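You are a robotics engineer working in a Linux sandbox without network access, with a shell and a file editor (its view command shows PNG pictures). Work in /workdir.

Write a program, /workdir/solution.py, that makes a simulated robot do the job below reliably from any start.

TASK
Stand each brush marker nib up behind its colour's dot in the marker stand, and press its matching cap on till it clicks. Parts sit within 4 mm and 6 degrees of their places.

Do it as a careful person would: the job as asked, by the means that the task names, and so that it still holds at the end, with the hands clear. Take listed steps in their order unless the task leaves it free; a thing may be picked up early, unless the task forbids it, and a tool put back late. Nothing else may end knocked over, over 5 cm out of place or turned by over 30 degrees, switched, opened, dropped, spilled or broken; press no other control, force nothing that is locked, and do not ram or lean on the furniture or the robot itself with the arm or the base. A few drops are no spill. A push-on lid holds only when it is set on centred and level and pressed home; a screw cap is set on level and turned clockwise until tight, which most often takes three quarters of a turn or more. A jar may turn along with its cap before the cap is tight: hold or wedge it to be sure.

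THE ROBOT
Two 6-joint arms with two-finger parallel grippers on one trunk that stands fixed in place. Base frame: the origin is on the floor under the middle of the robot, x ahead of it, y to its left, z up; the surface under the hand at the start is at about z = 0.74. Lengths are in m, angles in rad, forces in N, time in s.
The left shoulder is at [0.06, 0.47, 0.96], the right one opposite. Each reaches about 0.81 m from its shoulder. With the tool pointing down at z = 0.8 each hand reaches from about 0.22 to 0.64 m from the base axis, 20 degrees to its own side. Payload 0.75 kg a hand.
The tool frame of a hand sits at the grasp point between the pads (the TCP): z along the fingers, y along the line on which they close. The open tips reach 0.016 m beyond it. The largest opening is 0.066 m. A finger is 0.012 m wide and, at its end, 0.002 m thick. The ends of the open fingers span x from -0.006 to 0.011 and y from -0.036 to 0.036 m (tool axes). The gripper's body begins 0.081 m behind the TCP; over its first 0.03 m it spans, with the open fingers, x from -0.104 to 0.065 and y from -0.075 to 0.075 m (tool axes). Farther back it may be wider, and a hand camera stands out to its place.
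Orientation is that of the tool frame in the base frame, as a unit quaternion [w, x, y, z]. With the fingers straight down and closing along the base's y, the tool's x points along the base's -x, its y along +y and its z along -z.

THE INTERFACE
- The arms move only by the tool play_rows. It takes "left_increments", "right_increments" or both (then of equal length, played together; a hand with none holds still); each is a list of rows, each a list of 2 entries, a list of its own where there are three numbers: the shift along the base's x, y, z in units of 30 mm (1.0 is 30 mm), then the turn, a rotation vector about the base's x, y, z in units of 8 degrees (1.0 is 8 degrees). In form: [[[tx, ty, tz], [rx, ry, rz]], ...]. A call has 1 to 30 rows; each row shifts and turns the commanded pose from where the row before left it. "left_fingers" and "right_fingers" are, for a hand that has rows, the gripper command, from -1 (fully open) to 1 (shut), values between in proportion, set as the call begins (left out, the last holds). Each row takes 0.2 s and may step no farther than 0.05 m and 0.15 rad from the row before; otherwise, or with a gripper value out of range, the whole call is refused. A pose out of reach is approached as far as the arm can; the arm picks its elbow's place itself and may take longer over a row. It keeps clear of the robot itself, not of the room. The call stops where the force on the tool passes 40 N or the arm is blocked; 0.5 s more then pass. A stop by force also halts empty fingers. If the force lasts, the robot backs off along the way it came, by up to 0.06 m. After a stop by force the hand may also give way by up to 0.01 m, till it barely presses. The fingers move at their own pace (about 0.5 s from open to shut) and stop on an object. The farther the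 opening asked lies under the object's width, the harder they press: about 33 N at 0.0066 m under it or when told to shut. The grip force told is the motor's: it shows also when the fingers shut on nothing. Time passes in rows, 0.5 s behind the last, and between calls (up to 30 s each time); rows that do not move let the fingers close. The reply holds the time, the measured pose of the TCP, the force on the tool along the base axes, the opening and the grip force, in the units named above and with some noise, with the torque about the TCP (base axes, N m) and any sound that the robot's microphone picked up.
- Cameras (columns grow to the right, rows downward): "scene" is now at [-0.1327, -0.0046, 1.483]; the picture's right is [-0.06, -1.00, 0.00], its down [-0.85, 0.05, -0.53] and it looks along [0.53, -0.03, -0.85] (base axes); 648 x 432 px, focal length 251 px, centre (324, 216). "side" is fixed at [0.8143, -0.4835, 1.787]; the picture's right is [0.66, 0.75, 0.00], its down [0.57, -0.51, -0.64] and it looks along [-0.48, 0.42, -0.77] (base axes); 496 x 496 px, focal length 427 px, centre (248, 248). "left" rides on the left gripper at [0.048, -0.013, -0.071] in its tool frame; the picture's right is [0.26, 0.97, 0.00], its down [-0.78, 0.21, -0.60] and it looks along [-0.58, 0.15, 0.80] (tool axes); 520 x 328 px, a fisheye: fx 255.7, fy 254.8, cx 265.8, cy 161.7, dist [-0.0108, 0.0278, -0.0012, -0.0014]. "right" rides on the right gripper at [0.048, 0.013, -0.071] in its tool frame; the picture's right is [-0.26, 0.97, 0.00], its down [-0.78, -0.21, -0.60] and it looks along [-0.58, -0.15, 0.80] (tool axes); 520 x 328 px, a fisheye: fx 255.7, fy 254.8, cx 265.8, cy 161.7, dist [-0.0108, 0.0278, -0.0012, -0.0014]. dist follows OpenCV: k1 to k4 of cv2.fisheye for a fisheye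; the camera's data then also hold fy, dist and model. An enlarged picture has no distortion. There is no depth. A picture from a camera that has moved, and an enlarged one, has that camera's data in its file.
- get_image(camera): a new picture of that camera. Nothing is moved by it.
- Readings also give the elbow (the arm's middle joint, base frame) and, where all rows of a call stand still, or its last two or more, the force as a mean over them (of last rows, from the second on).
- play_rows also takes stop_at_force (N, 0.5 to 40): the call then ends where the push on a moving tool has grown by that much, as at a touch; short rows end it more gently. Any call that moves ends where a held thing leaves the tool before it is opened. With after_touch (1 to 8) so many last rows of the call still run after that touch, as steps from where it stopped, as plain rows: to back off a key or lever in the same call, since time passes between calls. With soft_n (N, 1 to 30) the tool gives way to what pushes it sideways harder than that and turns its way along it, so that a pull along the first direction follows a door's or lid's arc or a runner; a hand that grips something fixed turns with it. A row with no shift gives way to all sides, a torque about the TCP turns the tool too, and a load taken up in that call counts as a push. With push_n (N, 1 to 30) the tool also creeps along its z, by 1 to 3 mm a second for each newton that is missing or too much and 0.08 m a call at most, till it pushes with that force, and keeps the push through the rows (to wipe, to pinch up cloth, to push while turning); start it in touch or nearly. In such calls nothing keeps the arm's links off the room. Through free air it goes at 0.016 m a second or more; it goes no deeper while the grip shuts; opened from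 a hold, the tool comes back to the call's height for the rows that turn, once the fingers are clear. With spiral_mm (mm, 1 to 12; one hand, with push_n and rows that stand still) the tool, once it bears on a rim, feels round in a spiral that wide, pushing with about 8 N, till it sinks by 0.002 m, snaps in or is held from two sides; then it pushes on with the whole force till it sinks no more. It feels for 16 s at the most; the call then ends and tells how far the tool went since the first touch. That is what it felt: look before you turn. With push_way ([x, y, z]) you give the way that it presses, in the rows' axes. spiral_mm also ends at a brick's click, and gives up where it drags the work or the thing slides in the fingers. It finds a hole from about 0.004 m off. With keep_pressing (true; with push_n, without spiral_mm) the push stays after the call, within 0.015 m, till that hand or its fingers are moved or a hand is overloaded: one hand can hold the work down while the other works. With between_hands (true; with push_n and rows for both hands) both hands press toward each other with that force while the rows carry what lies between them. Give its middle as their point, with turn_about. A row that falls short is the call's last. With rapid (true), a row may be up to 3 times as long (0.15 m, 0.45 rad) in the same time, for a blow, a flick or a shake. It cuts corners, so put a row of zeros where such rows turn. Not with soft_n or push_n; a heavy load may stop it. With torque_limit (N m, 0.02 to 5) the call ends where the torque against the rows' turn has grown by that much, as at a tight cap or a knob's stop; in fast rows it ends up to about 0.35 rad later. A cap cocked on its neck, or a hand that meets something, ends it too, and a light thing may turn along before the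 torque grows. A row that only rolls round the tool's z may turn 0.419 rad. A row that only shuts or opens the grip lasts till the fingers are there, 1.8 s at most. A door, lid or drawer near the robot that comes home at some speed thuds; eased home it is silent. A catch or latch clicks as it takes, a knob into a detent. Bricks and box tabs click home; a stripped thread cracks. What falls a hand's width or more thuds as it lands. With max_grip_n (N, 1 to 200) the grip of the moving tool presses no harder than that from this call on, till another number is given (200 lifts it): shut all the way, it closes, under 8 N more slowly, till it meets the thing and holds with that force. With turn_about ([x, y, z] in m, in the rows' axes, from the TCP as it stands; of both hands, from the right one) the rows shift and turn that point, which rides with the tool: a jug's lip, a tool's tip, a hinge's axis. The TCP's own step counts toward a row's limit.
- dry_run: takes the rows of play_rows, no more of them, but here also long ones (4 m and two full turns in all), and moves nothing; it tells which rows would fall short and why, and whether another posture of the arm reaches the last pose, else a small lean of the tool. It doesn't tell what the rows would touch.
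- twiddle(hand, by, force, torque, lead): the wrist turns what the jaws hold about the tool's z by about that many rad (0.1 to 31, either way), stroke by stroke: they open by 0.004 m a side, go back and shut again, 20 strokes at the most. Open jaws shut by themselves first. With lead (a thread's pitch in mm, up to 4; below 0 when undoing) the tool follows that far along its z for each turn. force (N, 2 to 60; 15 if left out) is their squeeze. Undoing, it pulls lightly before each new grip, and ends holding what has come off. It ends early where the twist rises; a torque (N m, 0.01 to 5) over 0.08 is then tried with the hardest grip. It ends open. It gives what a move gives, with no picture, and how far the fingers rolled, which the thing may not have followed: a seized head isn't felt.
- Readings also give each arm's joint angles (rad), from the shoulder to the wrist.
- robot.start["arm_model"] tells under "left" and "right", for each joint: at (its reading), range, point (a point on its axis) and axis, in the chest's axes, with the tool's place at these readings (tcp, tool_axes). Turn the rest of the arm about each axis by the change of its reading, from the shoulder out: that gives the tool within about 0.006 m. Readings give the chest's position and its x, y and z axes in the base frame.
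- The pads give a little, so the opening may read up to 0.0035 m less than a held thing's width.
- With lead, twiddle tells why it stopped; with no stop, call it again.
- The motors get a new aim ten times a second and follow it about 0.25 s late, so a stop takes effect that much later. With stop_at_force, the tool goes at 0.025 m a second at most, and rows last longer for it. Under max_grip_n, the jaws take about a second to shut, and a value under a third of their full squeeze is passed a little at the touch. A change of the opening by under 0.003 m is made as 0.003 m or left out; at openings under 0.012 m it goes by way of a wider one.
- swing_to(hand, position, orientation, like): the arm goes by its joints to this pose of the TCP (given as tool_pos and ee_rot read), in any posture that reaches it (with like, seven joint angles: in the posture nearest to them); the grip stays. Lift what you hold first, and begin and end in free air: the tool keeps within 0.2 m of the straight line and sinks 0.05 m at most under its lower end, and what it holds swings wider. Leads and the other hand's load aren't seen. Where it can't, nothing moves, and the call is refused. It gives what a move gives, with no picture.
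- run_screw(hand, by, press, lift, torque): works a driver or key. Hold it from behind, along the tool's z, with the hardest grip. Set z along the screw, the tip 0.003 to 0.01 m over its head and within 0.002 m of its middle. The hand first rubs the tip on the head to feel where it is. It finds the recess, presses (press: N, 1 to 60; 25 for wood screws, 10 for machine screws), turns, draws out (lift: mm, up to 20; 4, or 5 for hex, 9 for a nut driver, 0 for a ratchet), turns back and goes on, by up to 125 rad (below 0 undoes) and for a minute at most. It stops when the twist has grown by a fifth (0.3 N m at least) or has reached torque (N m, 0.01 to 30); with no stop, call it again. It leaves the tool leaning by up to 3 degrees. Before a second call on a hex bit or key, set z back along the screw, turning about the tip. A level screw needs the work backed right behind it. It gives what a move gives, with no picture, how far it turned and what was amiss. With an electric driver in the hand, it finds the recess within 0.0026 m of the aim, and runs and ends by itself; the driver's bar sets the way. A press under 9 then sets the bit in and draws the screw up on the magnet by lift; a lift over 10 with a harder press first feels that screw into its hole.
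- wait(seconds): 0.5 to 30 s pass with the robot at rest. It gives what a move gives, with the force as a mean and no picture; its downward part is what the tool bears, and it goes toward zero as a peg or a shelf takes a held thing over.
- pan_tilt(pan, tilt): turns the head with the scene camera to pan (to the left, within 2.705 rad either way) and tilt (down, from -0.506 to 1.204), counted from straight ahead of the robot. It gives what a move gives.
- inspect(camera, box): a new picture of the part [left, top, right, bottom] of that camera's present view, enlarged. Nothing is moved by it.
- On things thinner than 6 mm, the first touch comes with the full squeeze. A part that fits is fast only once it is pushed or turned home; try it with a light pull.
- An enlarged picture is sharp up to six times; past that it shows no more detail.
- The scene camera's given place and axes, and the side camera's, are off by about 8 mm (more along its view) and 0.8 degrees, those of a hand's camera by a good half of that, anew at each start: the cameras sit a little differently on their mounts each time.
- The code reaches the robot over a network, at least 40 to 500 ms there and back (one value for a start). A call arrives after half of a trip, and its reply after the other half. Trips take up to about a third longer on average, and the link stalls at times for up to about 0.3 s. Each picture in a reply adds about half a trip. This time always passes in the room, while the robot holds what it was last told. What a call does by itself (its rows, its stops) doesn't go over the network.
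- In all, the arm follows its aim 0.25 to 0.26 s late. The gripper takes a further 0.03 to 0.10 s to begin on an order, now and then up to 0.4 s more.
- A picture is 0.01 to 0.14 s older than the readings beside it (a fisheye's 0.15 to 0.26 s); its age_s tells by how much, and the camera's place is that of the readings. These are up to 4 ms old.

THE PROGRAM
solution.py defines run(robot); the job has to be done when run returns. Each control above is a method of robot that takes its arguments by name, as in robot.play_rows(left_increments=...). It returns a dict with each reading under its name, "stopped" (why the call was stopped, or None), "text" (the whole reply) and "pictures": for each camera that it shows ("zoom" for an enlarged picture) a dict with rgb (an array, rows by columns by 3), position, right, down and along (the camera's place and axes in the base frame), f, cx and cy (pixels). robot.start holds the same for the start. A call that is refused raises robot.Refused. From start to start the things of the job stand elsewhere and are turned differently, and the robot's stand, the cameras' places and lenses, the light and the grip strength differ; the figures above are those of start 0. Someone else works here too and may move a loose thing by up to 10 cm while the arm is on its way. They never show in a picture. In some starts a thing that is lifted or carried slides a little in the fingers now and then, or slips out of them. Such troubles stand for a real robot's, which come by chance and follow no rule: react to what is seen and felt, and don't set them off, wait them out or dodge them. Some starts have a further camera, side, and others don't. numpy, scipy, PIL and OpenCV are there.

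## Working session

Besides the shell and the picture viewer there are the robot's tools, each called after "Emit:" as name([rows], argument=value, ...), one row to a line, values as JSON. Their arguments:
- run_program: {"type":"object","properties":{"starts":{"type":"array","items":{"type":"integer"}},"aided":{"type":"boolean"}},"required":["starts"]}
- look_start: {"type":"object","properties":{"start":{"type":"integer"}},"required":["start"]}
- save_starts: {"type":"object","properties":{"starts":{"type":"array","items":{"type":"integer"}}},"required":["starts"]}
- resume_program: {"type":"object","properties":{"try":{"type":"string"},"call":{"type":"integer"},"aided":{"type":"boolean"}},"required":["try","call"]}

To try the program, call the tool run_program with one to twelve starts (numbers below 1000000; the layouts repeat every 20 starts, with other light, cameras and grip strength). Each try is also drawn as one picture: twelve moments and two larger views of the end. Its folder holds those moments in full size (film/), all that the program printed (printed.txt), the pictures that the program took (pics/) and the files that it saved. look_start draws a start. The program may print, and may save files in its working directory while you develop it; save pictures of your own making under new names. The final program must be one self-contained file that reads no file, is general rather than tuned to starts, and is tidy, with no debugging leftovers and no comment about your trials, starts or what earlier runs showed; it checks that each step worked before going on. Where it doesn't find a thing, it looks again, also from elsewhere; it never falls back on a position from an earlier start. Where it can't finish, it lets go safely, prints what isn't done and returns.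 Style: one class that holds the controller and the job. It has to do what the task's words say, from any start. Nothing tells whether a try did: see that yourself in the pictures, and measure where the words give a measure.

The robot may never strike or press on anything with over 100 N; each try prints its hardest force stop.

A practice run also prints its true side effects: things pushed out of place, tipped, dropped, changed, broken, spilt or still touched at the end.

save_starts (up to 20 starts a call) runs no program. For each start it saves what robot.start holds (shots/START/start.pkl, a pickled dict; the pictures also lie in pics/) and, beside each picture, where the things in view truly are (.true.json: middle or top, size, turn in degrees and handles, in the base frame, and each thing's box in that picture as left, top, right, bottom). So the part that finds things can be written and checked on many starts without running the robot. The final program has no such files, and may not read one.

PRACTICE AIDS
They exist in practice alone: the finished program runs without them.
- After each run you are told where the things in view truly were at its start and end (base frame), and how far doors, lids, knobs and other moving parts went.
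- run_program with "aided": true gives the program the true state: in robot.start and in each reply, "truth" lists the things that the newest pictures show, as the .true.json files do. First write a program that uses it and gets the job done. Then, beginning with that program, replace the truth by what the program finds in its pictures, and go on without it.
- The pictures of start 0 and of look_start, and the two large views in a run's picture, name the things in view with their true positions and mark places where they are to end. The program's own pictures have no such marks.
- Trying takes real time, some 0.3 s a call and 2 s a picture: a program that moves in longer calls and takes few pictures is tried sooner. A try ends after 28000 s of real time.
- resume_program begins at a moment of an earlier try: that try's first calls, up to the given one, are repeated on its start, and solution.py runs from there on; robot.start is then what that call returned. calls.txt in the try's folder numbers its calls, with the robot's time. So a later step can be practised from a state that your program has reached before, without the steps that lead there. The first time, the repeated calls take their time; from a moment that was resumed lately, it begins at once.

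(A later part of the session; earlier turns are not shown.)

```bash
cd /workdir; ls dev dev/p; wc -l dev/p/*; cat dev/p/10_geom.py dev/p/15_body.py dev/p/20_vision.py
```

```text
dev:
base0.py
dbg.py
ed.py
lib.py
mk.sh
mont.py
p
sum.sh
u.py
v0.py
x1.py
x2.py
x3.py
x4.py
x5.py
x6.py
x7.py
x8.py
x9.py

dev/p:
10_geom.py
15_body.py
20_vision.py
25_mat.py
27_cal.py
30_things.py
40_ctrl.py
50_find.py
60_plan.py
70_act.py
  134 dev/p/10_geom.py
   72 dev/p/15_body.py
  211 dev/p/20_vision.py
   21 dev/p/25_mat.py
   33 dev/p/27_cal.py
  207 dev/p/30_things.py
  317 dev/p/40_ctrl.py
  189 dev/p/50_find.py
   95 dev/p/60_plan.py
  240 dev/p/70_act.py
 1519 total
"""Stand eight brush markers nib up in their stand and press their caps on."""
from functools import partial
from itertools import islice, product
from types import SimpleNamespace as Record

import cv2
import numpy as np
from numpy.linalg import inv, norm
from scipy.optimize import least_squares
from scipy.sparse.csgraph import dijkstra
from scipy.spatial.transform import Rotation

# ---------------------------------------------------------------- poses (4 x 4 matrices)

X, Y, Z = np.eye(3)


def changed(record, **changes):
    return Record(**{**vars(record), **changes})


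def unit(v):
    return v / np.maximum(norm(v, axis=-1, keepdims=True), 1e-12)


def dot(a, b):
    return (a * b).sum(-1)


def pose(place=(0, 0, 0), axes=np.eye(3)):
    place = np.asarray(place, float)
    out = np.zeros(np.broadcast_shapes(place.shape[:-1], axes.shape[:-2]) + (4, 4))
    out[..., :3, :3], out[..., :3, 3], out[..., 3, 3] = axes, place, 1
    return out


def turned(vector):
    axes = Rotation.from_rotvec(vector.reshape(-1, 3).copy()).as_matrix()
    return pose(axes=axes.reshape(vector.shape + (3,)))


def spin(axis, angle):
    return turned(np.multiply.outer(angle, axis))


def slide(axis, length):
    return pose(np.multiply.outer(length, axis))


def twisted(twist):
    return pose(twist[..., :3]) @ turned(twist[..., 3:6])


def twist_of(frame):
    return np.concatenate([origin(frame), Rotation.from_matrix(frame[..., :3, :3]).as_rotvec()], -1)


def origin(frame):
    return frame[..., :3, 3]


def axis_of(frame):
    return frame[..., :3, 2]


def placed(frame, points):
    """Points (n, 3) of a frame, or one point, in the frame's parent."""
    if np.ndim(points) == 1:
        return frame[..., :3, :3] @ points + origin(frame)
    return points @ np.swapaxes(frame[..., :3, :3], -1, -2) + origin(frame)[..., None, :]


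def pointing(place, z, toward_x):
    """The frame with this z whose x lies nearest to a given direction."""
    z = unit(z)
    y = unit(np.cross(z, toward_x))
    return pose(place, np.stack(np.broadcast_arrays(np.cross(y, z), y, z), -1))


def grid(*values):
    """Every combination of the values, one in a row."""
    return np.array(list(product(*values)), float)


# ---------------------------------------------------------------- the arms

SIDE = {'left': 1, 'right': -1}
OTHER = {'left': 'right', 'right': 'left'}
UPPER_ARM, ELBOW_BEND, FOREARM, HAND = 0.30585, 0.19595, 0.3, 0.1997


def shoulder(hand):
    return np.array([0.06, 0.47 * SIDE[hand], 0.96])


def nearer_hand(point):
    return 'left' if point[1] > 0 else 'right'


def links(hand, q):
    """Frames of the elbow, the wrist and the tool."""
    upper = pose(shoulder(hand)) @ spin(Z, q[..., 0]) @ spin(Y, q[..., 1] + ELBOW_BEND)
    elbow = upper @ slide(Z, UPPER_ARM) @ spin(Y, q[..., 2] - ELBOW_BEND)
    wrist = elbow @ slide(Z, FOREARM) @ spin(Z, q[..., 3]) @ spin(Y, q[..., 4])
    return elbow, wrist, wrist @ slide(Z, HAND) @ spin(Z, q[..., 5])


def forward(hand, q):
    return links(hand, q)[2]


def inverse(hand, tool):
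    """Joint angles for tool poses; a pose out of reach gets a straight elbow."""
    wrist = origin(tool) - HAND * axis_of(tool) - shoulder(hand)
    cosine = (dot(wrist, wrist) - UPPER_ARM ** 2 - FOREARM ** 2) / (2 * UPPER_ARM * FOREARM)
    bend = np.arccos(np.clip(cosine, -1, 1))
    waist = np.arctan2(wrist[..., 1], wrist[..., 0])
    lean = (np.arctan2(norm(wrist[..., :2], axis=-1), wrist[..., 2])
            - np.arctan2(FOREARM * np.sin(bend), UPPER_ARM + FOREARM * np.cos(bend)))
    m = spin(Y, -lean - bend) @ spin(Z, -waist) @ tool
    return np.stack([waist, lean - ELBOW_BEND, bend + ELBOW_BEND,
                     np.arctan2(m[..., 1, 2], m[..., 0, 2]), np.arccos(np.clip(m[..., 2, 2], -1, 1)),
                     np.arctan2(m[..., 2, 1], -m[..., 2, 0])], -1)


def steps_between(a, b):
    """Shift and turn from pose a to pose b, both in the base's axes."""
    return np.concatenate([origin(b) - origin(a), twist_of(b @ inv(a))[..., 3:]], -1)


def jacobian(hand, q, point=np.eye(4)):
    return steps_between(forward(hand, q) @ point, forward(hand, q + 1e-6 * np.eye(6)) @ point).T / 1e-6


JOINT_LOW = np.array([-2.0, -1.6, 0.45, -2.9, 0.22, -2.9])
JOINT_HIGH = np.array([2.0, 1.17, 2.75, 2.9, 2.08, 2.9])
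JOINT_LAG = np.array([0.0047, 0.013, 0.007, 0.001, 0.0014, 0.0025])   # how far friction keeps a joint behind
JOINT_SAG = np.array([0, 0.04, 0.035, 0.11, 0.07, 0])               # sag for each metre of the hand's lever
JOINT_STIFFNESS = np.array([300, 250, 240, 42, 85, 30])             # N m / rad
WIDEST = 0.066
TRUNK = np.array([[-0.11, 0, 0.6], [0.292, 0.6, 0.235]])            # middle and half size

# Balls (x, y, z, radius) that fill the gripper, in tool axes; a finger's y counts from its pad.
FINGER_BALLS = np.array([(0.002 + x * s, y, z, r) for s in (-1, 1) for x, y, z, r in (
    (0.003, 0.002, 0.013, 0.003), (0.004, 0.003, 0.003, 0.005), (0.007, 0.006, -0.010, 0.007),
    (0.010, 0.011, -0.027, 0.009), (0.013, 0.016, -0.047, 0.013), (0.011, 0.022, -0.068, 0.017),
    (0.009, 0.025, -0.089, 0.019))])
BODY_BALLS = np.array([(x, y * s, z, r) for x, y, z, r in (
    (-0.002, 0.036, -0.092, 0.028), (-0.005, 0, -0.100, 0.036), (-0.008, 0, -0.130, 0.037),
    (0, 0, -0.165, 0.038), (0, 0, -0.200, 0.042), (-0.055, 0, -0.126, 0.021),
    (-0.079, 0.009, -0.121, 0.022), (-0.097, 0.011, -0.111, 0.020), (0.051, 0.013, -0.080, 0.015))
    for s in ((-1, 1) if y else (1,))])


def gripper_balls(gap):
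    finger = FINGER_BALLS + [0, gap / 2, 0, 0]
    return np.concatenate([finger, finger * [1, -1, 1, 1], BODY_BALLS])


def box_distance(points, middle, half):
    beyond = abs(points - middle) - half
    return norm(np.maximum(beyond, 0), axis=-1) + np.minimum(beyond.max(-1), 0)


def rod_distance(points, start, end):
    along = np.clip((points - start) @ (end - start) / dot(end - start, end - start), 0, 1)
    return norm(points - start - along[..., None] * (end - start), axis=-1)


def joint_room(q):
    """How far a posture is from the nearest joint limit; negative beyond it."""
    return np.minimum(q - JOINT_LOW, JOINT_HIGH - q).min(-1)


def lifted(hand, q):
    """The aim at which the joints, sagging under the arm's weight, come to rest at q."""
    heights = placed(forward(hand, q[..., None, :] + 1e-6 * np.eye(7, 6, -1)), -0.12 * Z)[..., 2]
    return q + JOINT_SAG * (heights[..., 1:] - heights[..., :1]) / 1e-6


def subdivided(hand, corners, shift, turn):
    """Postures along straight joint moves, so close that the tool steps no farther than told."""
    path = []
    for a, b in zip(corners, corners[1:]):
        tools = forward(hand, np.linspace(a, b, 13))
        sizes = norm(steps_between(tools[:-1], tools[1:]).reshape(-1, 2, 3), axis=-1) / [shift, turn]
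        path.append(np.linspace(a, b, int(max(12 * sizes.max(), abs(b - a).max() / (1.5 * turn))) + 2)[1:])
    return np.concatenate(path)


def spread_out(postures, count):
    """A few postures that differ as much as can be."""
    scaled, chosen = postures / postures.std(0), [0]
    while len(chosen) < count:
        chosen.append(norm(scaled[:, None] - scaled[chosen], axis=-1).min(1).argmax())
    return postures[chosen]


def tour(start, postures):
    """The postures in an order that always goes to the nearest one next."""
    left = list(postures)
    while left:
        start = left.pop(int(norm(np.array(left) - start, axis=1).argmin()))
        yield start


# ---------------------------------------------------------------- pictures

COLOURS = ('yellow', 'orange', 'red', 'pink', 'purple', 'blue', 'teal', 'green')
WOOD, GREY, DARK = 8, 9, 10
# For each colour, its ranges of hue and of saturation: in plain light, and where it gleams.
PAINT = ((41, 70, .62, 1), (14, 36, .72, 1), (345, 372, .6, 1), (305, 348, .25, .62),
         (252, 295, .42, 1), (210, 248, .55, 1), (168, 200, .55, 1), (95, 150, .42, 1))
GLEAM = ((45, 70, .42, 1), (10, 22, .45, 1), (351, 368, .42, 1), (305, 345, .22, .62),
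         (252, 295, .32, 1), (215, 248, .38, 1), (172, 200, .4, 1), (105, 150, .33, 1))


def classify(rgb):
    hue, saturation, value = cv2.split(cv2.cvtColor(rgb, cv2.COLOR_RGB2HSV))
    labels = np.full(hue.shape, GREY, np.uint8)
    labels[(hue > 10) & (hue < 50) & (saturation > 0.25)] = WOOD
    for ranges, lit in ((GLEAM, value > 120), (PAINT, True)):
        for colour, (first, last, low, high) in enumerate(ranges):
            in_hue = (hue >= first) & (hue < last) | (hue < last - 360)
            labels[in_hue & (saturation > low) & (saturation <= high) & lit] = colour
    labels[value < 22] = DARK
    return labels


def camera_frame(picture):
    axes = np.column_stack([picture['right'], picture['down'], picture['along']])
    return pose(picture['position'], Rotation.from_matrix(axes).as_matrix())


def make_view(picture, frame, slack):
    """A picture with its camera's pose; what it shows may be displaced by about the slack."""
    rgb = cv2.GaussianBlur(np.asarray(picture['rgb'], np.float32), (0, 0), 0.8)
    return Record(rgb=rgb, labels=classify(rgb), frame=frame, slack=slack, focal=picture['f'],
                  centre=np.array([picture['cx'], picture['cy']]) - 0.5)


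def project(view, points):
    local = (points - origin(view.frame)) @ view.frame[:3, :3]
    return local[..., :2] / np.maximum(local[..., 2:], 1e-3) * view.focal + view.centre


def rays(view, pixels):
    flat = (pixels - view.centre) / view.focal
    return unit(np.concatenate([flat, np.ones_like(flat[..., :1])], -1) @ view.frame[:3, :3].T)


def at_height(eye, point, height):
    """Where the line from an eye down through a point is at this height."""
    ray = point - eye
    return eye + ray * (height - eye[2]) / np.minimum(ray[..., 2:], -1e-3)


def on_level(view, pixels, height):
    return at_height(origin(view.frame), origin(view.frame) + rays(view, pixels), height)


def inside(view, pixels, margin=0):
    return ((pixels >= margin) & (pixels <= np.array(view.labels.shape[::-1]) - 1 - margin)).all(-1)


def sample(image, pixels):
    return cv2.remap(image, np.float32(pixels), None, cv2.INTER_LINEAR, borderMode=cv2.BORDER_REPLICATE)


def find_edges(view, pixels, normals, reach, test):
    """Along each normal, the offset of the best edge whose two sides pass the test."""
    lines = pixels[:, None] + normals[:, None] * np.arange(-reach - 4, reach + 5)[:, None]
    rgb, seen = sample(view.rgb, lines), inside(view, lines)
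    labels = classify(rgb)
    good = test(labels[:, 1:-7], labels[:, 7:-1], rgb[:, 1:-7], rgb[:, 7:-1]) & seen[:, 1:-7] & seen[:, 7:-1]
    score = norm(rgb[:, 5:-3] - rgb[:, 3:-5], axis=-1) * good / (1 + np.linspace(-1, 1, 2 * reach + 1) ** 2)
    best = score.argmax(1)
    ramp = rgb[np.arange(len(best))[:, None], best[:, None] + np.arange(1, 8)]
    rise = ramp[:, -1] - ramp[:, 0]
    fraction = 3.5 - dot((ramp - ramp[:, :1]).sum(1), rise) / np.maximum(dot(rise, rise), 1)
    return best - reach + fraction, (score.max(1) > 4) & (abs(fraction) < 1) & (norm(rise, axis=1) > 18)


def guess(frame, pivot, shift, turn, roll=0.0):
    """A pose with its doubt: shifts along and turns about a pivot's axes, and a roll about its own z."""
    spread = np.r_[shift * np.ones(3), turn * np.ones(3), roll]
    return Record(frame=frame, pivot=pivot, spread=spread)


def varied(prior, x):
    x = x[..., :7] * prior.spread
    return prior.pivot @ twisted(x) @ (inv(prior.pivot) @ prior.frame) @ spin(Z, x[..., 6])


def as_seen(prior, x, views):
    """The varied pose as each view has it: beyond its first seven numbers, x holds a shift for each."""
    frame = varied(prior, x)
    if x.shape[-1] == 7:
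        return [frame] * len(views)
    return [pose(x[..., 7 + 3 * i:10 + 3 * i] * view.slack) @ frame for i, view in enumerate(views)]


def solve(prior, x, marks, scale):
    """Robust least squares that lays model points on their marks; gives x, its covariance and the errors."""
    for _ in range(6):
        frames = as_seen(prior, x + 1e-4 * np.eye(len(x) + 1, len(x), -1), [m.view for m in marks])
        errors = np.concatenate([dot(project(m.view, placed(frame, m.points)) - m.pixels, m.normals) / m.noise
                                 for frame, m in zip(frames, marks)], 1)
        slope = (errors[1:] - errors[0]) / 1e-4
        weighted = slope / (1 + (errors[0] / scale) ** 2)
        covariance = inv(weighted @ slope.T + np.eye(len(x)))
        x = x - covariance @ (weighted @ errors[0] + x)
    return x, covariance, errors[0]


# ---------------------------------------------------------------- the stand

STAND = np.array([0.155, 0.045, 0.044])          # half length, half width, height
DOTS = np.array([[(i - 3.5) * 0.036, -0.024, 0.0002] for i in range(8)])
HOLES = DOTS * X + 0.012 * Y
HOLE_DEPTH = 0.032
CORNERS = STAND * grid([-1, 1], [-1, 1], [0])
HOLE_RIM, STRIP_EDGE, TOP_EDGE = 8, 9, 10


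def stand_shift(a, b):
    """How far the stand's corners are apart in two poses."""
    return norm(placed(a, CORNERS) - placed(b, CORNERS), axis=1).max()


def stand_outline():
    """Edge points on the stand's top with their outward normals and kinds (0 to 7: the dots)."""
    ring = placed(spin(Z, np.arange(12) * np.pi / 6), X)
    parts = [(DOTS[i] + 0.01 * ring, ring, i) for i in range(8)]
    parts += [(hole - 0.0018 * Z + 0.0076 * ring, ring, HOLE_RIM) for hole in HOLES]
    for middle, length, width, kind in ((DOTS.mean(0), 0.15, 0.0131, STRIP_EDGE), (0, *STAND[:2], TOP_EDGE)):
        for out, along, count in ((width * Y, length * X, 24), (length * X, width * Y, 6)):
            for sign in (-1, 1):
                line = middle + sign * out + np.linspace(-along, along, count + 2)[1:-1]
                parts.append((line, np.tile(sign * unit(out), (count, 1)), kind))
    return (np.concatenate([p[0] for p in parts]), np.concatenate([p[1] for p in parts]),
            np.concatenate([np.full(len(p[0]), p[2]) for p in parts]))


STAND_OUTLINE = stand_outline()


def stand_marks(view, stand, reach):
    points, outward, kinds = STAND_OUTLINE
    eye = placed(inv(stand), origin(view.frame)) - points
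    pixels = project(view, placed(stand, points))
    along = project(view, placed(stand, points + 1e-3 * np.cross(Z, outward))) - pixels
    normals = unit(along[:, ::-1] * [-1, 1])
    facing = dot(eye, outward) / eye[:, 2]
    kind = kinds[:, None]

    def test(inner, outer, inner_rgb, outer_rgb):
        inner_light, outer_light = inner_rgb.max(-1), outer_rgb.max(-1)
        return np.select(
            [kind == HOLE_RIM, kind == STRIP_EDGE, kind == TOP_EDGE],
            [(outer == WOOD) & (inner_light < 0.6 * outer_light) & (inner_rgb[..., 0] > inner_rgb[..., 2] + 2)
             & ((inner >= WOOD) | (inner == 1)),
             (inner == GREY) & (outer == WOOD) & (inner_rgb.min(-1) > 0.8 * outer_light),
             (inner == WOOD) & (outer == GREY) & (outer_light > 55)],
            (inner == kind) & (outer == GREY) & (outer_rgb.min(-1) > np.maximum(0.62 * inner_light, 80)))

    offsets, found = find_edges(view, pixels, normals, reach, test)
    found &= np.select([kinds == HOLE_RIM, kinds == TOP_EDGE], [facing < 0.6, facing < 0], True)
    return Record(view=view, points=points[found], pixels=(pixels + normals * offsets[:, None])[found],
                  normals=normals[found], noise=0.4)


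def dot_blobs(view):
    """Colours and pixels of the round patches that lie on white."""
    found = []
    for colour in range(8):
        count, blobs, stats, middles = cv2.connectedComponentsWithStats(np.uint8(view.labels == colour))
        for i in range(1, count):
            left, top, width, height, area = stats[i]
            if area < 10 or not inside(view, np.array([[left, top], [left + width, top + height]]), 1).all():
                continue
            window = np.s_[max(top - 4, 0):top + height + 4, max(left - 4, 0):left + width + 4]
            blob, rgb = np.uint8(blobs[window] == i), view.rgb[window]
            ring = cv2.dilate(blob, np.ones((7, 7))) > cv2.dilate(blob, np.ones((3, 3)))
            if (rgb[ring].min(-1) > 0.6 * rgb[blob > 0].max(-1).mean()).mean() > 0.4:
                found.append((colour, *middles[i]))
    found = np.array(found).reshape(-1, 3)
    return found[:, 0].astype(int), found[:, 1:]


def spot_stand(view, height):
    """The stand's rough pose from its row of dots, with these dots as marks."""
    colours, pixels = dot_blobs(view)
    places, best = on_level(view, pixels, height + DOTS[0, 2]), []
    for a, b in zip(*np.nonzero(colours[:, None] < colours)):
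        pitch = (places[b] - places[a]) / (colours[b] - colours[a])
        if 0.029 < norm(pitch) < 0.045:
            miss = norm(places - places[a] - np.outer(colours - colours[a], pitch), axis=1)
            agreed = np.nonzero(miss < 0.007)[0]
            if len(set(colours[agreed])) > len(set(colours[best])):
                best, frame = agreed, pointing(places[a], Z, pitch) @ pose(-DOTS[colours[a]])
    if len(set(colours[best])) < 3:
        return None
    return Record(frame=frame, view=view, points=DOTS[colours[best]].repeat(2, 0), noise=1.0,
                  pixels=pixels[best].repeat(2, 0), normals=np.tile(np.eye(2), (len(best), 1)))


def fit_stand(view, prior, dots=None):
    """The stand's pose as this view shows it, or None where too little of it is seen."""
    x = solve(prior, np.zeros(7), [dots], 50)[0] if dots else np.zeros(7)
    for reach in (12, 7, 4, 3):
        x, covariance, errors = solve(prior, x, [stand_marks(view, varied(prior, x), reach)], reach / 2)
    if (abs(errors) < 2).sum() < 40 or np.median(abs(errors)) > 1.2:
        return None
    return Record(frame=varied(prior, x), covariance=(covariance * np.outer(prior.spread, prior.spread))[:6, :6])
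```

```bash
cd /workdir; cat dev/p/30_things.py dev/p/40_ctrl.py
```

```text
# ---------------------------------------------------------------- markers and caps

def lathe(corners, *rings):
    """The corners of a convex part from its rings (height, radius)."""
    circle = placed(spin(Z, np.arange(corners) * 2 * np.pi / corners), X)
    return np.concatenate([circle * radius + height * Z for height, radius in rings])


# A thing's frame sits at the end that is to point down; z runs along the thing.
MARKER = Record(name='marker', length=0.132, body=0.105, radius=0.007, rest=0.006, drop=0.012, hidden=0,
                parts=[lathe(6, (0, 0.0059), (0.001, 0.00693), (0.105, 0.00693)),
                       lathe(12, (0.120, 0.0027), (0.132, 0.0005))])
CAP = Record(name='cap', length=0.035, body=0.035, radius=0.008, rest=0.008, drop=0, hidden=0,
             parts=[lathe(24, (0, 0.008), (0.033, 0.008), (0.035, 0.0065))])
STANDING = changed(MARKER, hidden=HOLE_DEPTH)


def core(thing):
    """The ends of a rod that, with the thing's radius, fills the thing."""
    return placed(thing.frame, np.outer([0.004, thing.shape.length - 0.004], Z))


def load_balls(load):
    heights = np.linspace(0.005, load.shape.length - 0.005, round(load.shape.length / 0.012))
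    return np.column_stack([placed(load.hold, np.outer(heights, Z)), np.full(len(heights), load.shape.radius)])


def lying(shape, middle, heading):
    return pose(middle) @ spin(Z, heading + np.pi / 2) @ spin(X, np.pi / 2) @ slide(Z, -shape.body / 2)


def hull(view, points):
    """Indices and pixels of the points that bound the picture of a convex part."""
    pixels = project(view, points).clip(-1e4, 1e4)
    order = cv2.convexHull(np.float32(pixels), returnPoints=False)[:, 0]
    return order, pixels[order]


def pixels_per_metre(view, point):
    return view.focal / max((point - origin(view.frame)) @ axis_of(view.frame), 0.03)


def blanked(view, parts):
    """The view with these convex parts painted black, as if something hid them."""
    cover = np.zeros(view.labels.shape, np.uint8)
    for points in parts:
        if ((points - origin(view.frame)) @ axis_of(view.frame) > 0.01).all():
            outline = np.int32(hull(view, points)[1].round())
            cv2.fillConvexPoly(cover, outline, 1)
            cv2.polylines(cover, [outline], True, 1, 1 + int(0.003 * pixels_per_metre(view, points.mean(0))))
    return changed(view, rgb=view.rgb * (1 - cover)[..., None], labels=np.where(cover, DARK, view.labels))


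def probes(shape, frames, eye):
    """For each pose, points just within and just outside the outline that the eye sees."""
    axis, foot = axis_of(frames)[:, None], origin(frames)[:, None]
    heights = np.linspace(shape.hidden + 0.003, shape.body - 0.003, 6)
    ends = np.repeat([1 if shape.hidden else -1, 1], 3)
    spine = foot + axis * np.r_[heights, heights, shape.body * (ends > 0)][:, None]
    sight = unit(spine - eye)
    across = unit(np.cross(sight, axis))
    along = np.cross(across, sight) * np.r_[[0] * 12, ends][:, None]
    sideways = across * np.r_[[-1] * 6, [1] * 6, [-0.4, 0, 0.4] * 2][:, None]
    bulge = shape.radius * abs(dot(sight, axis))[..., None]
    return [spine + sideways * (shape.radius + step) + along * (bulge + step) for step in (-0.003, 0.003)]


def likeness(shape, colour, views, near):
    """A function that tells, for poses, how well each view shows the thing there (up to about 1)."""
    masks = [cv2.GaussianBlur(np.float32(view.labels == colour), (0, 0), 0.0015 * pixels_per_metre(view, near))
             for view in views]

    def scores(frames):
        sides = [[sample(mask, project(view, points)) for points in probes(shape, frames, origin(view.frame))]
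                 for view, mask in zip(views, masks)]
        return np.array([(within - outside).mean(-1) for within, outside in sides])

    return scores


def search(prior, scores, random, count=500):
    """The best of many drawn poses, drawn ever closer round the good ones."""
    x = random.normal(size=(count, 7)) * np.linspace(0, 2, count)[:, None]
    for shrink in range(1, 9):
        best = x[np.argsort(0.004 * dot(x, x) - scores(varied(prior, x)).sum(0))[:20]]
        steps = random.normal(size=(300, 7)) * random.uniform(0, 0.7 ** shrink, (300, 1))
        x = np.concatenate([best, best.repeat(15, 0) + steps])
    return best[0]


def thing_marks(view, shape, colour, frame, reach, held):
    """Edges of the right colour near the thing's outline; a held thing's edges to black are the fingers'."""
    scale = pixels_per_metre(view, placed(frame, shape.body / 2 * Z))
    points, normals = [], []
    for part in shape.parts:
        order, pixels = hull(view, placed(frame, part))
        loop = part[np.r_[order, order[0]]]
        arc = np.r_[0, np.cumsum(norm(np.diff(loop, axis=0), axis=1))]
        stations = np.arange(0.001, arc[-1], 0.002)
        points.append(np.column_stack([np.interp(stations, arc, column) for column in loop.T]))
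        normals.append(unit(np.roll(pixels, -1, 0) - pixels)[np.searchsorted(arc, stations) - 1, ::-1] * [1, -1])
    points, normals = np.concatenate(points), np.concatenate(normals)
    pixels = project(view, placed(frame, points))

    def test(inner, outer, inner_rgb, outer_rgb):
        return (inner == colour) & (outer != colour) & (outer_rgb.max(-1) >= (45 if held else 12))

    offsets, found = find_edges(view, pixels, normals, 2 + int(reach * scale), test)
    return Record(view=view, points=points[found], pixels=(pixels + normals * offsets[:, None])[found],
                  normals=normals[found], noise=0.3 + 0.0003 * scale, sought=len(points))


def fit_thing(shape, colour, prior, views, random, held=False):
    """The pose that fits the views best, and the share of the outline that each view bears out."""
    scores = likeness(shape, colour, views, origin(prior.frame))
    x = np.r_[search(prior, scores, random), np.zeros(3 * len(views) * (len(views) > 1))]
    for reach in (0.003, 0.002, 0.001):
        marks = [thing_marks(view, shape, colour, frame, reach, held) for view, frame in zip(views, as_seen(prior, x, views))]
        x, _, errors = solve(prior, x, marks, 1500 * reach)
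    borne_out = np.split(abs(errors) < 2, np.cumsum([len(m.points) for m in marks]))
    return Record(frame=varied(prior, x), likeness=scores(np.array(as_seen(prior, x, views))).diagonal(),
                  shares=np.array([good.sum() / m.sought for good, m in zip(borne_out, marks)]))


def patches(view, colour, height):
    """Where the patches of a colour would lie at this height, the largest first; only those of a likely size."""
    mask = cv2.morphologyEx(np.uint8(view.labels == colour), cv2.MORPH_CLOSE, np.ones((3, 3)))
    _, _, stats, middles = cv2.connectedComponentsWithStats(mask)
    places = on_level(view, middles[1:], height)
    areas = stats[1:, 4] / np.array([pixels_per_metre(view, place) for place in places]) ** 2
    return [places[i] for i in np.argsort(-areas) if 6e-5 < areas[i] < 6e-3]


def resting_guesses(shape, find_middle, askew=False):
    """The ways in which a thing can lie or stand, level or propped up anyhow.

    find_middle gives the thing's place from the height of its middle over what it rests on.
    """
    headings = np.radians(range(0, 360 if shape is MARKER else 180, 60))
    frames = [*lying(shape, find_middle(shape.rest), headings), pose(find_middle(shape.body / 2) - shape.body / 2 * Z)]
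    return [guess(frame, pose(placed(frame, shape.body / 2 * Z)),
                  (0.007, 0.007, 0.007 * askew), (0.3 * askew, 0.3 * askew, 0.4)) for frame in frames]


def across_sight(view, thing):
    """The guess that a thing lies a little to one side of where this view expects it."""
    middle = middle_of(thing)
    return guess(thing.frame, pointing(middle, middle - origin(view.frame), X), (0.003, 0.003, 0), (0, 0, 0.06))


def unevenness(view, frame, height):
    """How unevenly lit an end of a cap is: the closed end is flat, the open one is a dark pit."""
    disc = lathe(16, *[(height, radius) for radius in (0.0015, 0.0032, 0.0045, 0.0056)])
    shifts = grid(*[np.linspace(-0.0015, 0.0015, 7)] * 2, [0])
    light = sample(view.rgb, project(view, placed(frame, disc + shifts[:, None]))).max(-1)
    low, high = np.percentile(light, [8, 92], axis=1)
    return ((high - low) / (high + 8)).min()


def nib_seen(view, colour, frame):
    """How much of the marker's colour shows where its nib would be."""
    spots = grid(*[np.linspace(-0.003, 0.003, 5)] * 2, np.linspace(0.119, 0.131, 7))
    return sample(np.float32(view.labels == colour), project(view, placed(frame, spots))[None]).mean()


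def end_for_end(shape, frame):
    return frame @ slide(Z, shape.body) @ spin(X, np.pi)


def tilt(frame):
    return np.arccos(min(frame[2, 2], 1))


def middle_of(thing):
    return placed(thing.frame, thing.shape.body / 2 * Z)


def apart(shape, a, b):
    """How far the ends of a thing in two poses are from each other."""
    ends = np.outer([0, shape.body], Z)
    return norm(placed(a, ends) - placed(b, ends), axis=1).max()


def merit(fit):
    return (fit.likeness + fit.shares).mean()


# ---------------------------------------------------------------- grips

GAP = 0.025                                       # the opening with which the fingers go round a thing
TIPS = grid([-0.003, 0.007], [-GAP / 2 - 0.002, GAP / 2 + 0.002], [0.016])
# A grip: the tool's lean toward the thing's lower end, the side of the camera, the height on the thing.
MARKER.grips = grid(np.radians([-28, -14, 0, 12, 20, 28, 36, 45, 54]), [0, np.pi], [0.092, 0.072, 0.04])
CAP.grips = grid(np.radians([-45, -20, 0, 12, 20, 28, 36, 45, 54, 70, 86]), [0, np.pi], [0.024, 0.016])


def gripping(frame, grips, round_by, floor):
    """Tool poses for grips taken from a side of the thing, and how far the tips get past its axis."""
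    upright = abs(axis_of(frame)[..., 2:]) > 0.7
    frame = pointing(origin(frame), axis_of(frame), np.where(upright, X, Z))
    tool = (frame @ slide(Z, grips[..., 2]) @ spin(Z, round_by) @ spin(Y, -np.pi / 2 - grips[..., 0])
            @ spin(Z, grips[..., 1]) @ pose([-0.002, 0, -0.007]))
    too_low = np.maximum(floor + 0.0008 - placed(tool, TIPS)[..., 2].min(-1), 0)
    back = too_low / np.maximum(-axis_of(tool)[..., 2], 0.05)
    return tool @ slide(Z, -back), 0.009 - back


# ---------------------------------------------------------------- the robot at work

class Job:
    """The controller of both arms and their cameras, and the job done with them."""

    def __init__(self, robot):
        self.robot = robot
        self.reading = robot.start
        self.random = np.random.default_rng(0)
        self.cameras = {name: Record(picture=robot.start['pictures'][name], fix=np.eye(4))
                        for name in ('scene', *SIDE)}
        self.arms = {}
        for hand in SIDE:
            tool = forward(hand, self.joints(hand))
            self.arms[hand] = Record(
                aim=forward(hand, lifted(hand, self.joints(hand))), glides=0, gap=WIDEST, load=None,
                base=np.eye(4), offsets=np.zeros(6), mount=inv(tool) @ camera_frame(self.cameras[hand].picture))
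        self.stand = self.mat = self.mat_size = None
        # A thing is loose, held, perched (a cap that sits on its marker but hasn't clicked) or home.
        self.things = [Record(name=f'{name} {shape.name}', colour=colour, shape=shape, state='loose',
                              frame=None, hold=None, lost_at=np.zeros(3), clicked=False, tries=0)
                       for shape in (MARKER, CAP) for colour, name in enumerate(COLOURS)]
        self.markers, self.caps = self.things[:8], self.things[8:]
        self.order, self.current = self.things, self.things[0]
        self.focus = np.array([0.6, 0, TABLE_HEIGHT])

    # ------------------------------------------------------------ where the arms are

    def joints(self, hand):
        q = np.delete(self.reading[hand + '_joint angles'], 2)
        return q * np.where([1, 0, 0, 1, 0, 1], -SIDE[hand], 1)

    def tool(self, hand, q=None):
        arm = self.arms[hand]
        return arm.base @ forward(hand, (self.joints(hand) if q is None else q) + arm.offsets)

    def posture(self, hand, tool):
        arm = self.arms[hand]
        return inverse(hand, inv(arm.base) @ tool) - arm.offsets

    def balls(self, hand, q, gap, load=None):
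        """Middles and radii of balls that fill an arm and what it holds."""
        arm = self.arms[hand]
        elbow, _, tool = links(hand, q + arm.offsets)
        balls = gripper_balls(gap)
        if load is not None:
            balls = np.concatenate([balls, load_balls(load)])
        forearm = np.outer(np.arange(6) * 0.05, Z)
        middles = np.concatenate([placed(arm.base @ tool, balls[:, :3]), placed(arm.base @ elbow, forearm)], -2)
        return middles, np.r_[balls[:, 3], np.full(6, 0.042)]

    # ------------------------------------------------------------ free room

    @property
    def floor(self):
        return self.stand[2, 3] - STAND[2]

    def beyond_mat(self, points):
        return (abs(placed(inv(self.mat), points)[..., :2]) - self.mat_size).max(-1)

    def level(self, point):
        """The height of what lies under a point: the stand's top, the mat or the table."""
        local = placed(inv(self.stand), point)
        on_stand = (abs(local[..., :2]) < STAND[:2]).all(-1) & (local[..., 2] > 0)
        return self.floor + np.where(on_stand, STAND[2], -MAT_THICKNESS * (self.beyond_mat(point) > 0))

    def resting_place(self, eye, point, rise):
        """Where a line of sight first comes down to this height over the stand, the mat or the table."""
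        for height in self.floor + np.array([STAND[2], 0, -MAT_THICKNESS]):
            place = at_height(eye, point, height + rise)
            if self.level(place) > height - 0.001:
                break
        return place

    def card_room(self, points):
        """Distance from points to the instruction card that leans behind the mat."""
        x, y, z = np.moveaxis(placed(inv(self.mat), points), -1, 0)
        return np.max([0.87 * (self.mat_size[0] - x) + 0.5 * z, abs(y) - 0.26, z - 0.28], 0)

    def room(self, points, ignore=()):
        """Distance from points to the card, the robot's trunk, the stand and the things, but not to the mat."""
        distances = [self.card_room(points), box_distance(points, *TRUNK),
                     box_distance(placed(inv(self.stand), points), -STAND[2] * Z, STAND)]
        distances += [rod_distance(points, shoulder(hand) - Z, shoulder(hand)) - 0.08 for hand in SIDE]
        distances += [rod_distance(points, *core(thing)) - thing.shape.radius for thing in self.things
                      if thing.frame is not None and thing.state != 'held' and thing.name not in ignore]
        return np.min(distances, 0)

    def clearance(self, hand, q, gap=None, load=None, ignore=(), alone=False):
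        """The least room round an arm in each of these postures."""
        middles, radii = self.balls(hand, q, self.arms[hand].gap if gap is None else gap, load)
        fine = radii < 0.0085                     # fingertips and what they hold may touch the mat
        room = np.minimum(self.room(middles, ignore), middles[..., 2] - self.floor + 0.009 * fine) - 0.003 * ~fine
        if not alone:
            other = OTHER[hand]
            elbow, wrist, tool = links(other, self.joints(other))
            for start, end, radius in ((origin(elbow), origin(wrist), 0.07),
                                       (placed(tool, -0.06 * Z), placed(tool, -0.13 * Z), 0.14)):
                room = np.minimum(room, rod_distance(middles, start, end) - radius)
        return (room - radii).min(-1)

    def route(self, hand, goal, margin):
        """Postures that lead to the goal with room to spare: a lazily checked road map."""
        start, load = self.joints(hand), self.arms[hand].load
        ends = self.tool(hand, np.array([start, goal]))
        tight = self.clearance(hand, np.array([start, goal]), load=load) - 0.002
        between = start + np.outer(np.r_[[0] * 4, [1] * 4, self.random.uniform(-0.2, 1.2, 90).clip(0, 1)], goal - start)
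        shifts = np.concatenate([np.outer([0.03, 0.06, 0.1, 0.15] * 2, Z),
                                 self.random.uniform([-0.14, -0.12, 0], [0.05, 0.12, 0.2], (90, 3))])
        stops = self.posture(hand, pose(shifts) @ self.tool(hand, between))
        raised = between[8:40] - np.outer(self.random.uniform(0.1, 0.7, 32), np.eye(6)[1])
        stops = np.concatenate([stops, raised])
        nodes = np.concatenate([[start, goal], stops[joint_room(stops) > 0]])
        places = origin(self.tool(hand, nodes))
        cost = 0.03 + norm(places[:, None] - places, axis=-1) + 0.08 * norm(nodes[:, None] - nodes, axis=-1)
        free = set()
        for _ in range(600):
            before = dijkstra(cost, indices=1, return_predecessors=True)[1]
            if before[0] < 0:
                break
            path = [0]
            while path[-1] != 1:
                path.append(before[path[-1]])
            for a, b in set(zip(path, path[1:])) - free:
                q = subdivided(hand, nodes[[a, b]], 0.008, 0.06)
                away = norm(origin(self.tool(hand, q))[:, None] - origin(ends), axis=-1)
                if (self.clearance(hand, q, load=load) < np.minimum(margin, (tight + 0.1 * away).min(1))).any():
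                    cost[a, b] = cost[b, a] = np.inf
                    break
                free.add((a, b))
            else:
                return nodes[path]
        if margin < 0.012:
            raise RuntimeError(f'no free way for the {hand} arm')
        return self.route(hand, goal, margin / 2)

    # ------------------------------------------------------------ moving

    def play(self, hand, aims, gap=None, **options):
        """Send joint aims, one a row; a stop is raised as an error."""
        arm = self.arms[hand]
        if gap is not None:
            options[hand + '_fingers'] = 1 - 2 * gap / WIDEST
        for first in range(0, len(aims), 30):
            poses = np.concatenate([[arm.aim], forward(hand, aims[first:first + 30])])
            rows = steps_between(poses[:-1], poses[1:]).reshape(-1, 2, 3) / [[0.03], [np.radians(8)]]
            self.reading = self.robot.play_rows(**{hand + '_increments': rows.tolist()}, **options)
            arm.aim, arm.gap = poses[-1], self.reading[hand + '_finger_gap']
            self.current.clicked |= any(sound in str(self.reading.get('heard')) for sound in ('snap', 'click'))
            if self.reading['stopped']:
                arm.aim = forward(hand, self.joints(hand))
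                raise RuntimeError(self.reading['stopped'])

    def follow(self, hand, aims, shift, turn, rest=1, **options):
        path = subdivided(hand, np.concatenate([[inverse(hand, self.arms[hand].aim)], aims]), shift, turn)
        self.play(hand, np.concatenate([path] + [path[-1:]] * rest), **options)

    def correct_aim(self, hand, direction, gain):
        """Bring the believed aim nearer to what the joints tell of it, after they moved this way (-1, 0, 1)."""
        arm = self.arms[hand]
        aim = inverse(hand, arm.aim)
        slack = aim - lifted(hand, self.joints(hand))
        lag = np.where(direction, JOINT_LAG * direction, slack.clip(-JOINT_LAG, JOINT_LAG))
        arm.aim = forward(hand, aim - gain * (slack - lag))

    def check_arrival(self, hand, goal):
        if norm(origin(self.tool(hand)) - origin(goal)) > 0.025:
            self.correct_aim(hand, 0, 1)
            raise RuntimeError(f'the {hand} arm fell short')

    def travel(self, hand, goal, margin=0.02, **options):
        """A long move through free air; it ends within some millimetres of the goal."""
        corners = self.route(hand, goal, margin)
        self.follow(hand, lifted(hand, corners[1:]), 0.035, 0.125, 2, **options)
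        self.check_arrival(hand, self.tool(hand, goal))
        self.correct_aim(hand, np.trunc((goal - corners[-2]) / 0.04).clip(-1, 1), 0.5)
        self.arms[hand].glides = 0

    def straight_way(self, hand, goal):
        """Postures along the straight line to a pose, or None if the arm can't keep to it."""
        tool = self.tool(hand)
        way = np.outer(np.linspace(0, 1, 5), steps_between(tool, goal))
        q = self.posture(hand, pose(origin(tool) + way[:, :3]) @ turned(way[:, 3:]) @ pose(axes=tool[:3, :3]))
        if joint_room(q[1:]).min() > -0.06 and abs(q - q[0]).max() < 1.2:
            return q if norm(way[-1, :3]) > 0.012 else q[-1:]

    def glide(self, hand, goal, speed=0.05, free=True):
        """A short straight move, with each joint aimed beyond its goal by as much as it lags."""
        arm, start, q = self.arms[hand], self.joints(hand), self.straight_way(hand, goal)
        if q is None:
            raise RuntimeError(f'out of reach for the {hand} arm')
        lead = JOINT_LAG * ((q[-1] - start) / 0.0018).clip(-1, 1) ** 3
        self.follow(hand, lifted(hand, q) + lead, 0.2 * speed, 0.06)
        if free:
            self.check_arrival(hand, goal)
            arm.glides += 1
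            self.correct_aim(hand, np.trunc((self.joints(hand) - start) / 0.0015).clip(-1, 1), max(1 / (arm.glides + 0.5), 0.3))

    def settle(self, hand, goal, point, tolerance, free=True):
        """Glide until a point that rides with the tool is where the goal has it; gives the miss."""
        for attempt in range(8 if free else 3):
            self.glide(hand, goal, 0.04 if free else 0.018, free)
            miss = placed(self.tool(hand), point) - placed(goal, point)
            if norm(miss / tolerance) < 1 + 0.1 * attempt:
                break
        return miss

    def set_gap(self, hand, gap, rows=3, **options):
        self.play(hand, np.tile(inverse(hand, self.arms[hand].aim), (rows, 1)), gap, **options)

    # ------------------------------------------------------------ looking

    def eye(self, name, picture=None):
        """The true pose of a camera."""
        camera = self.cameras[name]
        if name == 'scene':
            return camera_frame(camera.picture) @ camera.fix
        mount = self.arms[name].mount
        return self.tool(name, picture and inverse(name, camera_frame(picture) @ inv(mount))) @ mount @ camera.fix

    def pixels(self, name, points):
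        picture, local = self.cameras[name].picture, placed(inv(self.eye(name)), points)
        angle = np.arctan2(norm(local[..., :2], axis=-1, keepdims=True), local[..., 2:])
        spread = np.tan(np.minimum(angle, 1.4)) if name == 'scene' else angle
        return unit(local[..., :2]) * spread * picture['f'] + [picture['cx'], picture['cy']]

    def look(self, name, points, margin=0.0):
        """An enlarged view of what lies within the margin of these points; None if that is out of sight."""
        camera = self.cameras[name]
        size = np.array(camera.picture['rgb'].shape[1::-1])
        pixels = self.pixels(name, np.reshape(points, (-1, 1, 3)) + margin * np.r_[np.eye(3), -np.eye(3)])
        low, high = pixels.min((0, 1)).clip(0, size), pixels.max((0, 1)).clip(0, size)
        if (high - low).min() < 4:
            return None
        grow = np.maximum(size / 6 - (high - low), 0) / 2
        box = np.r_[(low - grow).clip(0, size), (high + grow).clip(0, size)]
        picture = self.robot.inspect(camera=name, box=box.tolist())['pictures']['zoom']
        return make_view(picture, self.eye(name, picture), 0.0008 if name == 'scene' else 0.0015)

    def vantages(self, hand, target, distances, elevations, count=1500):
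        """Postures, drawn at random, from which the hand's camera sees the target past the fingers."""
        distance, elevation = self.random.uniform(*distances, count), self.random.uniform(*elevations, count)
        back = placed(spin(Z, self.random.uniform(-np.pi, np.pi, count)) @ spin(Y, -elevation), X)
        eyes = pointing(target + back * distance[:, None], -back, self.random.normal(size=(count, 3)))
        sight = pointing(origin(self.arms[hand].mount), np.array([-0.3, 0.08 * SIDE[hand], 0.95]), X)
        q = self.posture(hand, eyes @ inv(sight))
        return q[joint_room(q) > 0.12]

    def sight_stand(self, name, shift, turn):
        """The stand as a camera sees it, if that camera's pose is off by about so much."""
        view = self.look(name, placed(self.stand, CORNERS), 0.01 + shift)
        dots = view and spot_stand(view, self.stand[2, 3])
        fit = dots and fit_stand(view, guess(self.stand, view.frame, shift, turn), dots)
        return fit and Record(seen=inv(view.frame) @ fit.frame, covariance=fit.covariance)

    # ------------------------------------------------------------ getting ready

    def rest_posture(self, hand):
        """Out to the side, where the hand's camera sees the focus of the work between the open fingers."""
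        place = np.array([0.33, 0.54 * SIDE[hand], 1.0])
        return inverse(hand, pointing(place, unit((self.focus - place) * [1, 1, 0]) - 1.5 * Z, -Z))

    def clear_view(self):
        """Take both arms, which start high above the table, out to the sides."""
        for hand in SIDE:
            self.follow(hand, [self.rest_posture(hand)], 0.035, 0.125)

    def find_stand(self):
        top = TABLE_HEIGHT + MAT_THICKNESS + STAND[2]
        for name, middle in product(self.cameras, (0, 0.25, -0.25)):
            view = self.look(name, grid([0.2, 0.8], [middle - 0.35, middle + 0.35], [top]))
            dots = view and spot_stand(view, top)
            if dots:
                return dots.frame
        raise RuntimeError('the stand is not to be seen')

    def survey(self):
        """Find the mat, and the things on it."""
        view = self.look('scene', origin(self.stand) + grid([-0.3, 0.3], [-0.6, 0.6], [-STAND[2]]))
        self.mat, self.mat_size = find_mat(view, self.stand)
        for thing in self.things:
            thing.frame = None
        self.take_stock()

    def calibrate(self):
        """Find the errors of the joints and the cameras' mounts from views of the stand."""
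        before, shots = self.sight_stand('scene', 0.012, 0.02), {hand: [] for hand in SIDE}
        for hand in SIDE:
            q = self.vantages(hand, origin(self.stand), (0.17, 0.45), (0.55, 1.4), 5000)
            q = q[(abs(q[:, 3]) < 1.7) & (self.clearance(hand, q) > 0.06) & (self.tool(hand, q)[:, 2, 3] < 1.1)]
            for goal in [*tour(self.joints(hand), spread_out(q, 12)), self.rest_posture(hand)]:
                self.travel(hand, goal, 0.055)
                shot = self.sight_stand(hand, 0.02, 0.08)
                if shot:
                    shots[hand].append(changed(shot, q=self.joints(hand)))
            after = self.sight_stand('scene', 0.012, 0.02)
            if len(shots[hand]) < 7 or not (before and after) or stand_shift(before.seen, after.seen) > 0.006:
                raise RuntimeError('the stand was moved or hidden')
        mounts = {hand: arm.mount for hand, arm in self.arms.items()}
        stand, errors, misfit = adjust(shots, mounts, self.stand)
        if misfit > 3:
            raise RuntimeError('the views of the stand do not agree')
        for hand, arm in self.arms.items():
            arm.base, arm.offsets, self.cameras[hand].fix = errors[hand]
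        self.stand, head = stand, self.cameras['scene']
        head.fix = inv(camera_frame(head.picture)) @ stand @ inv(before.seen)

    def get_ready(self):
        if self.mat is None:
            self.clear_view()
        else:
            self.recover()
        self.stand = self.find_stand()
        self.survey()
        self.calibrate()
        self.survey()
        self.order = self.choose_order()
```

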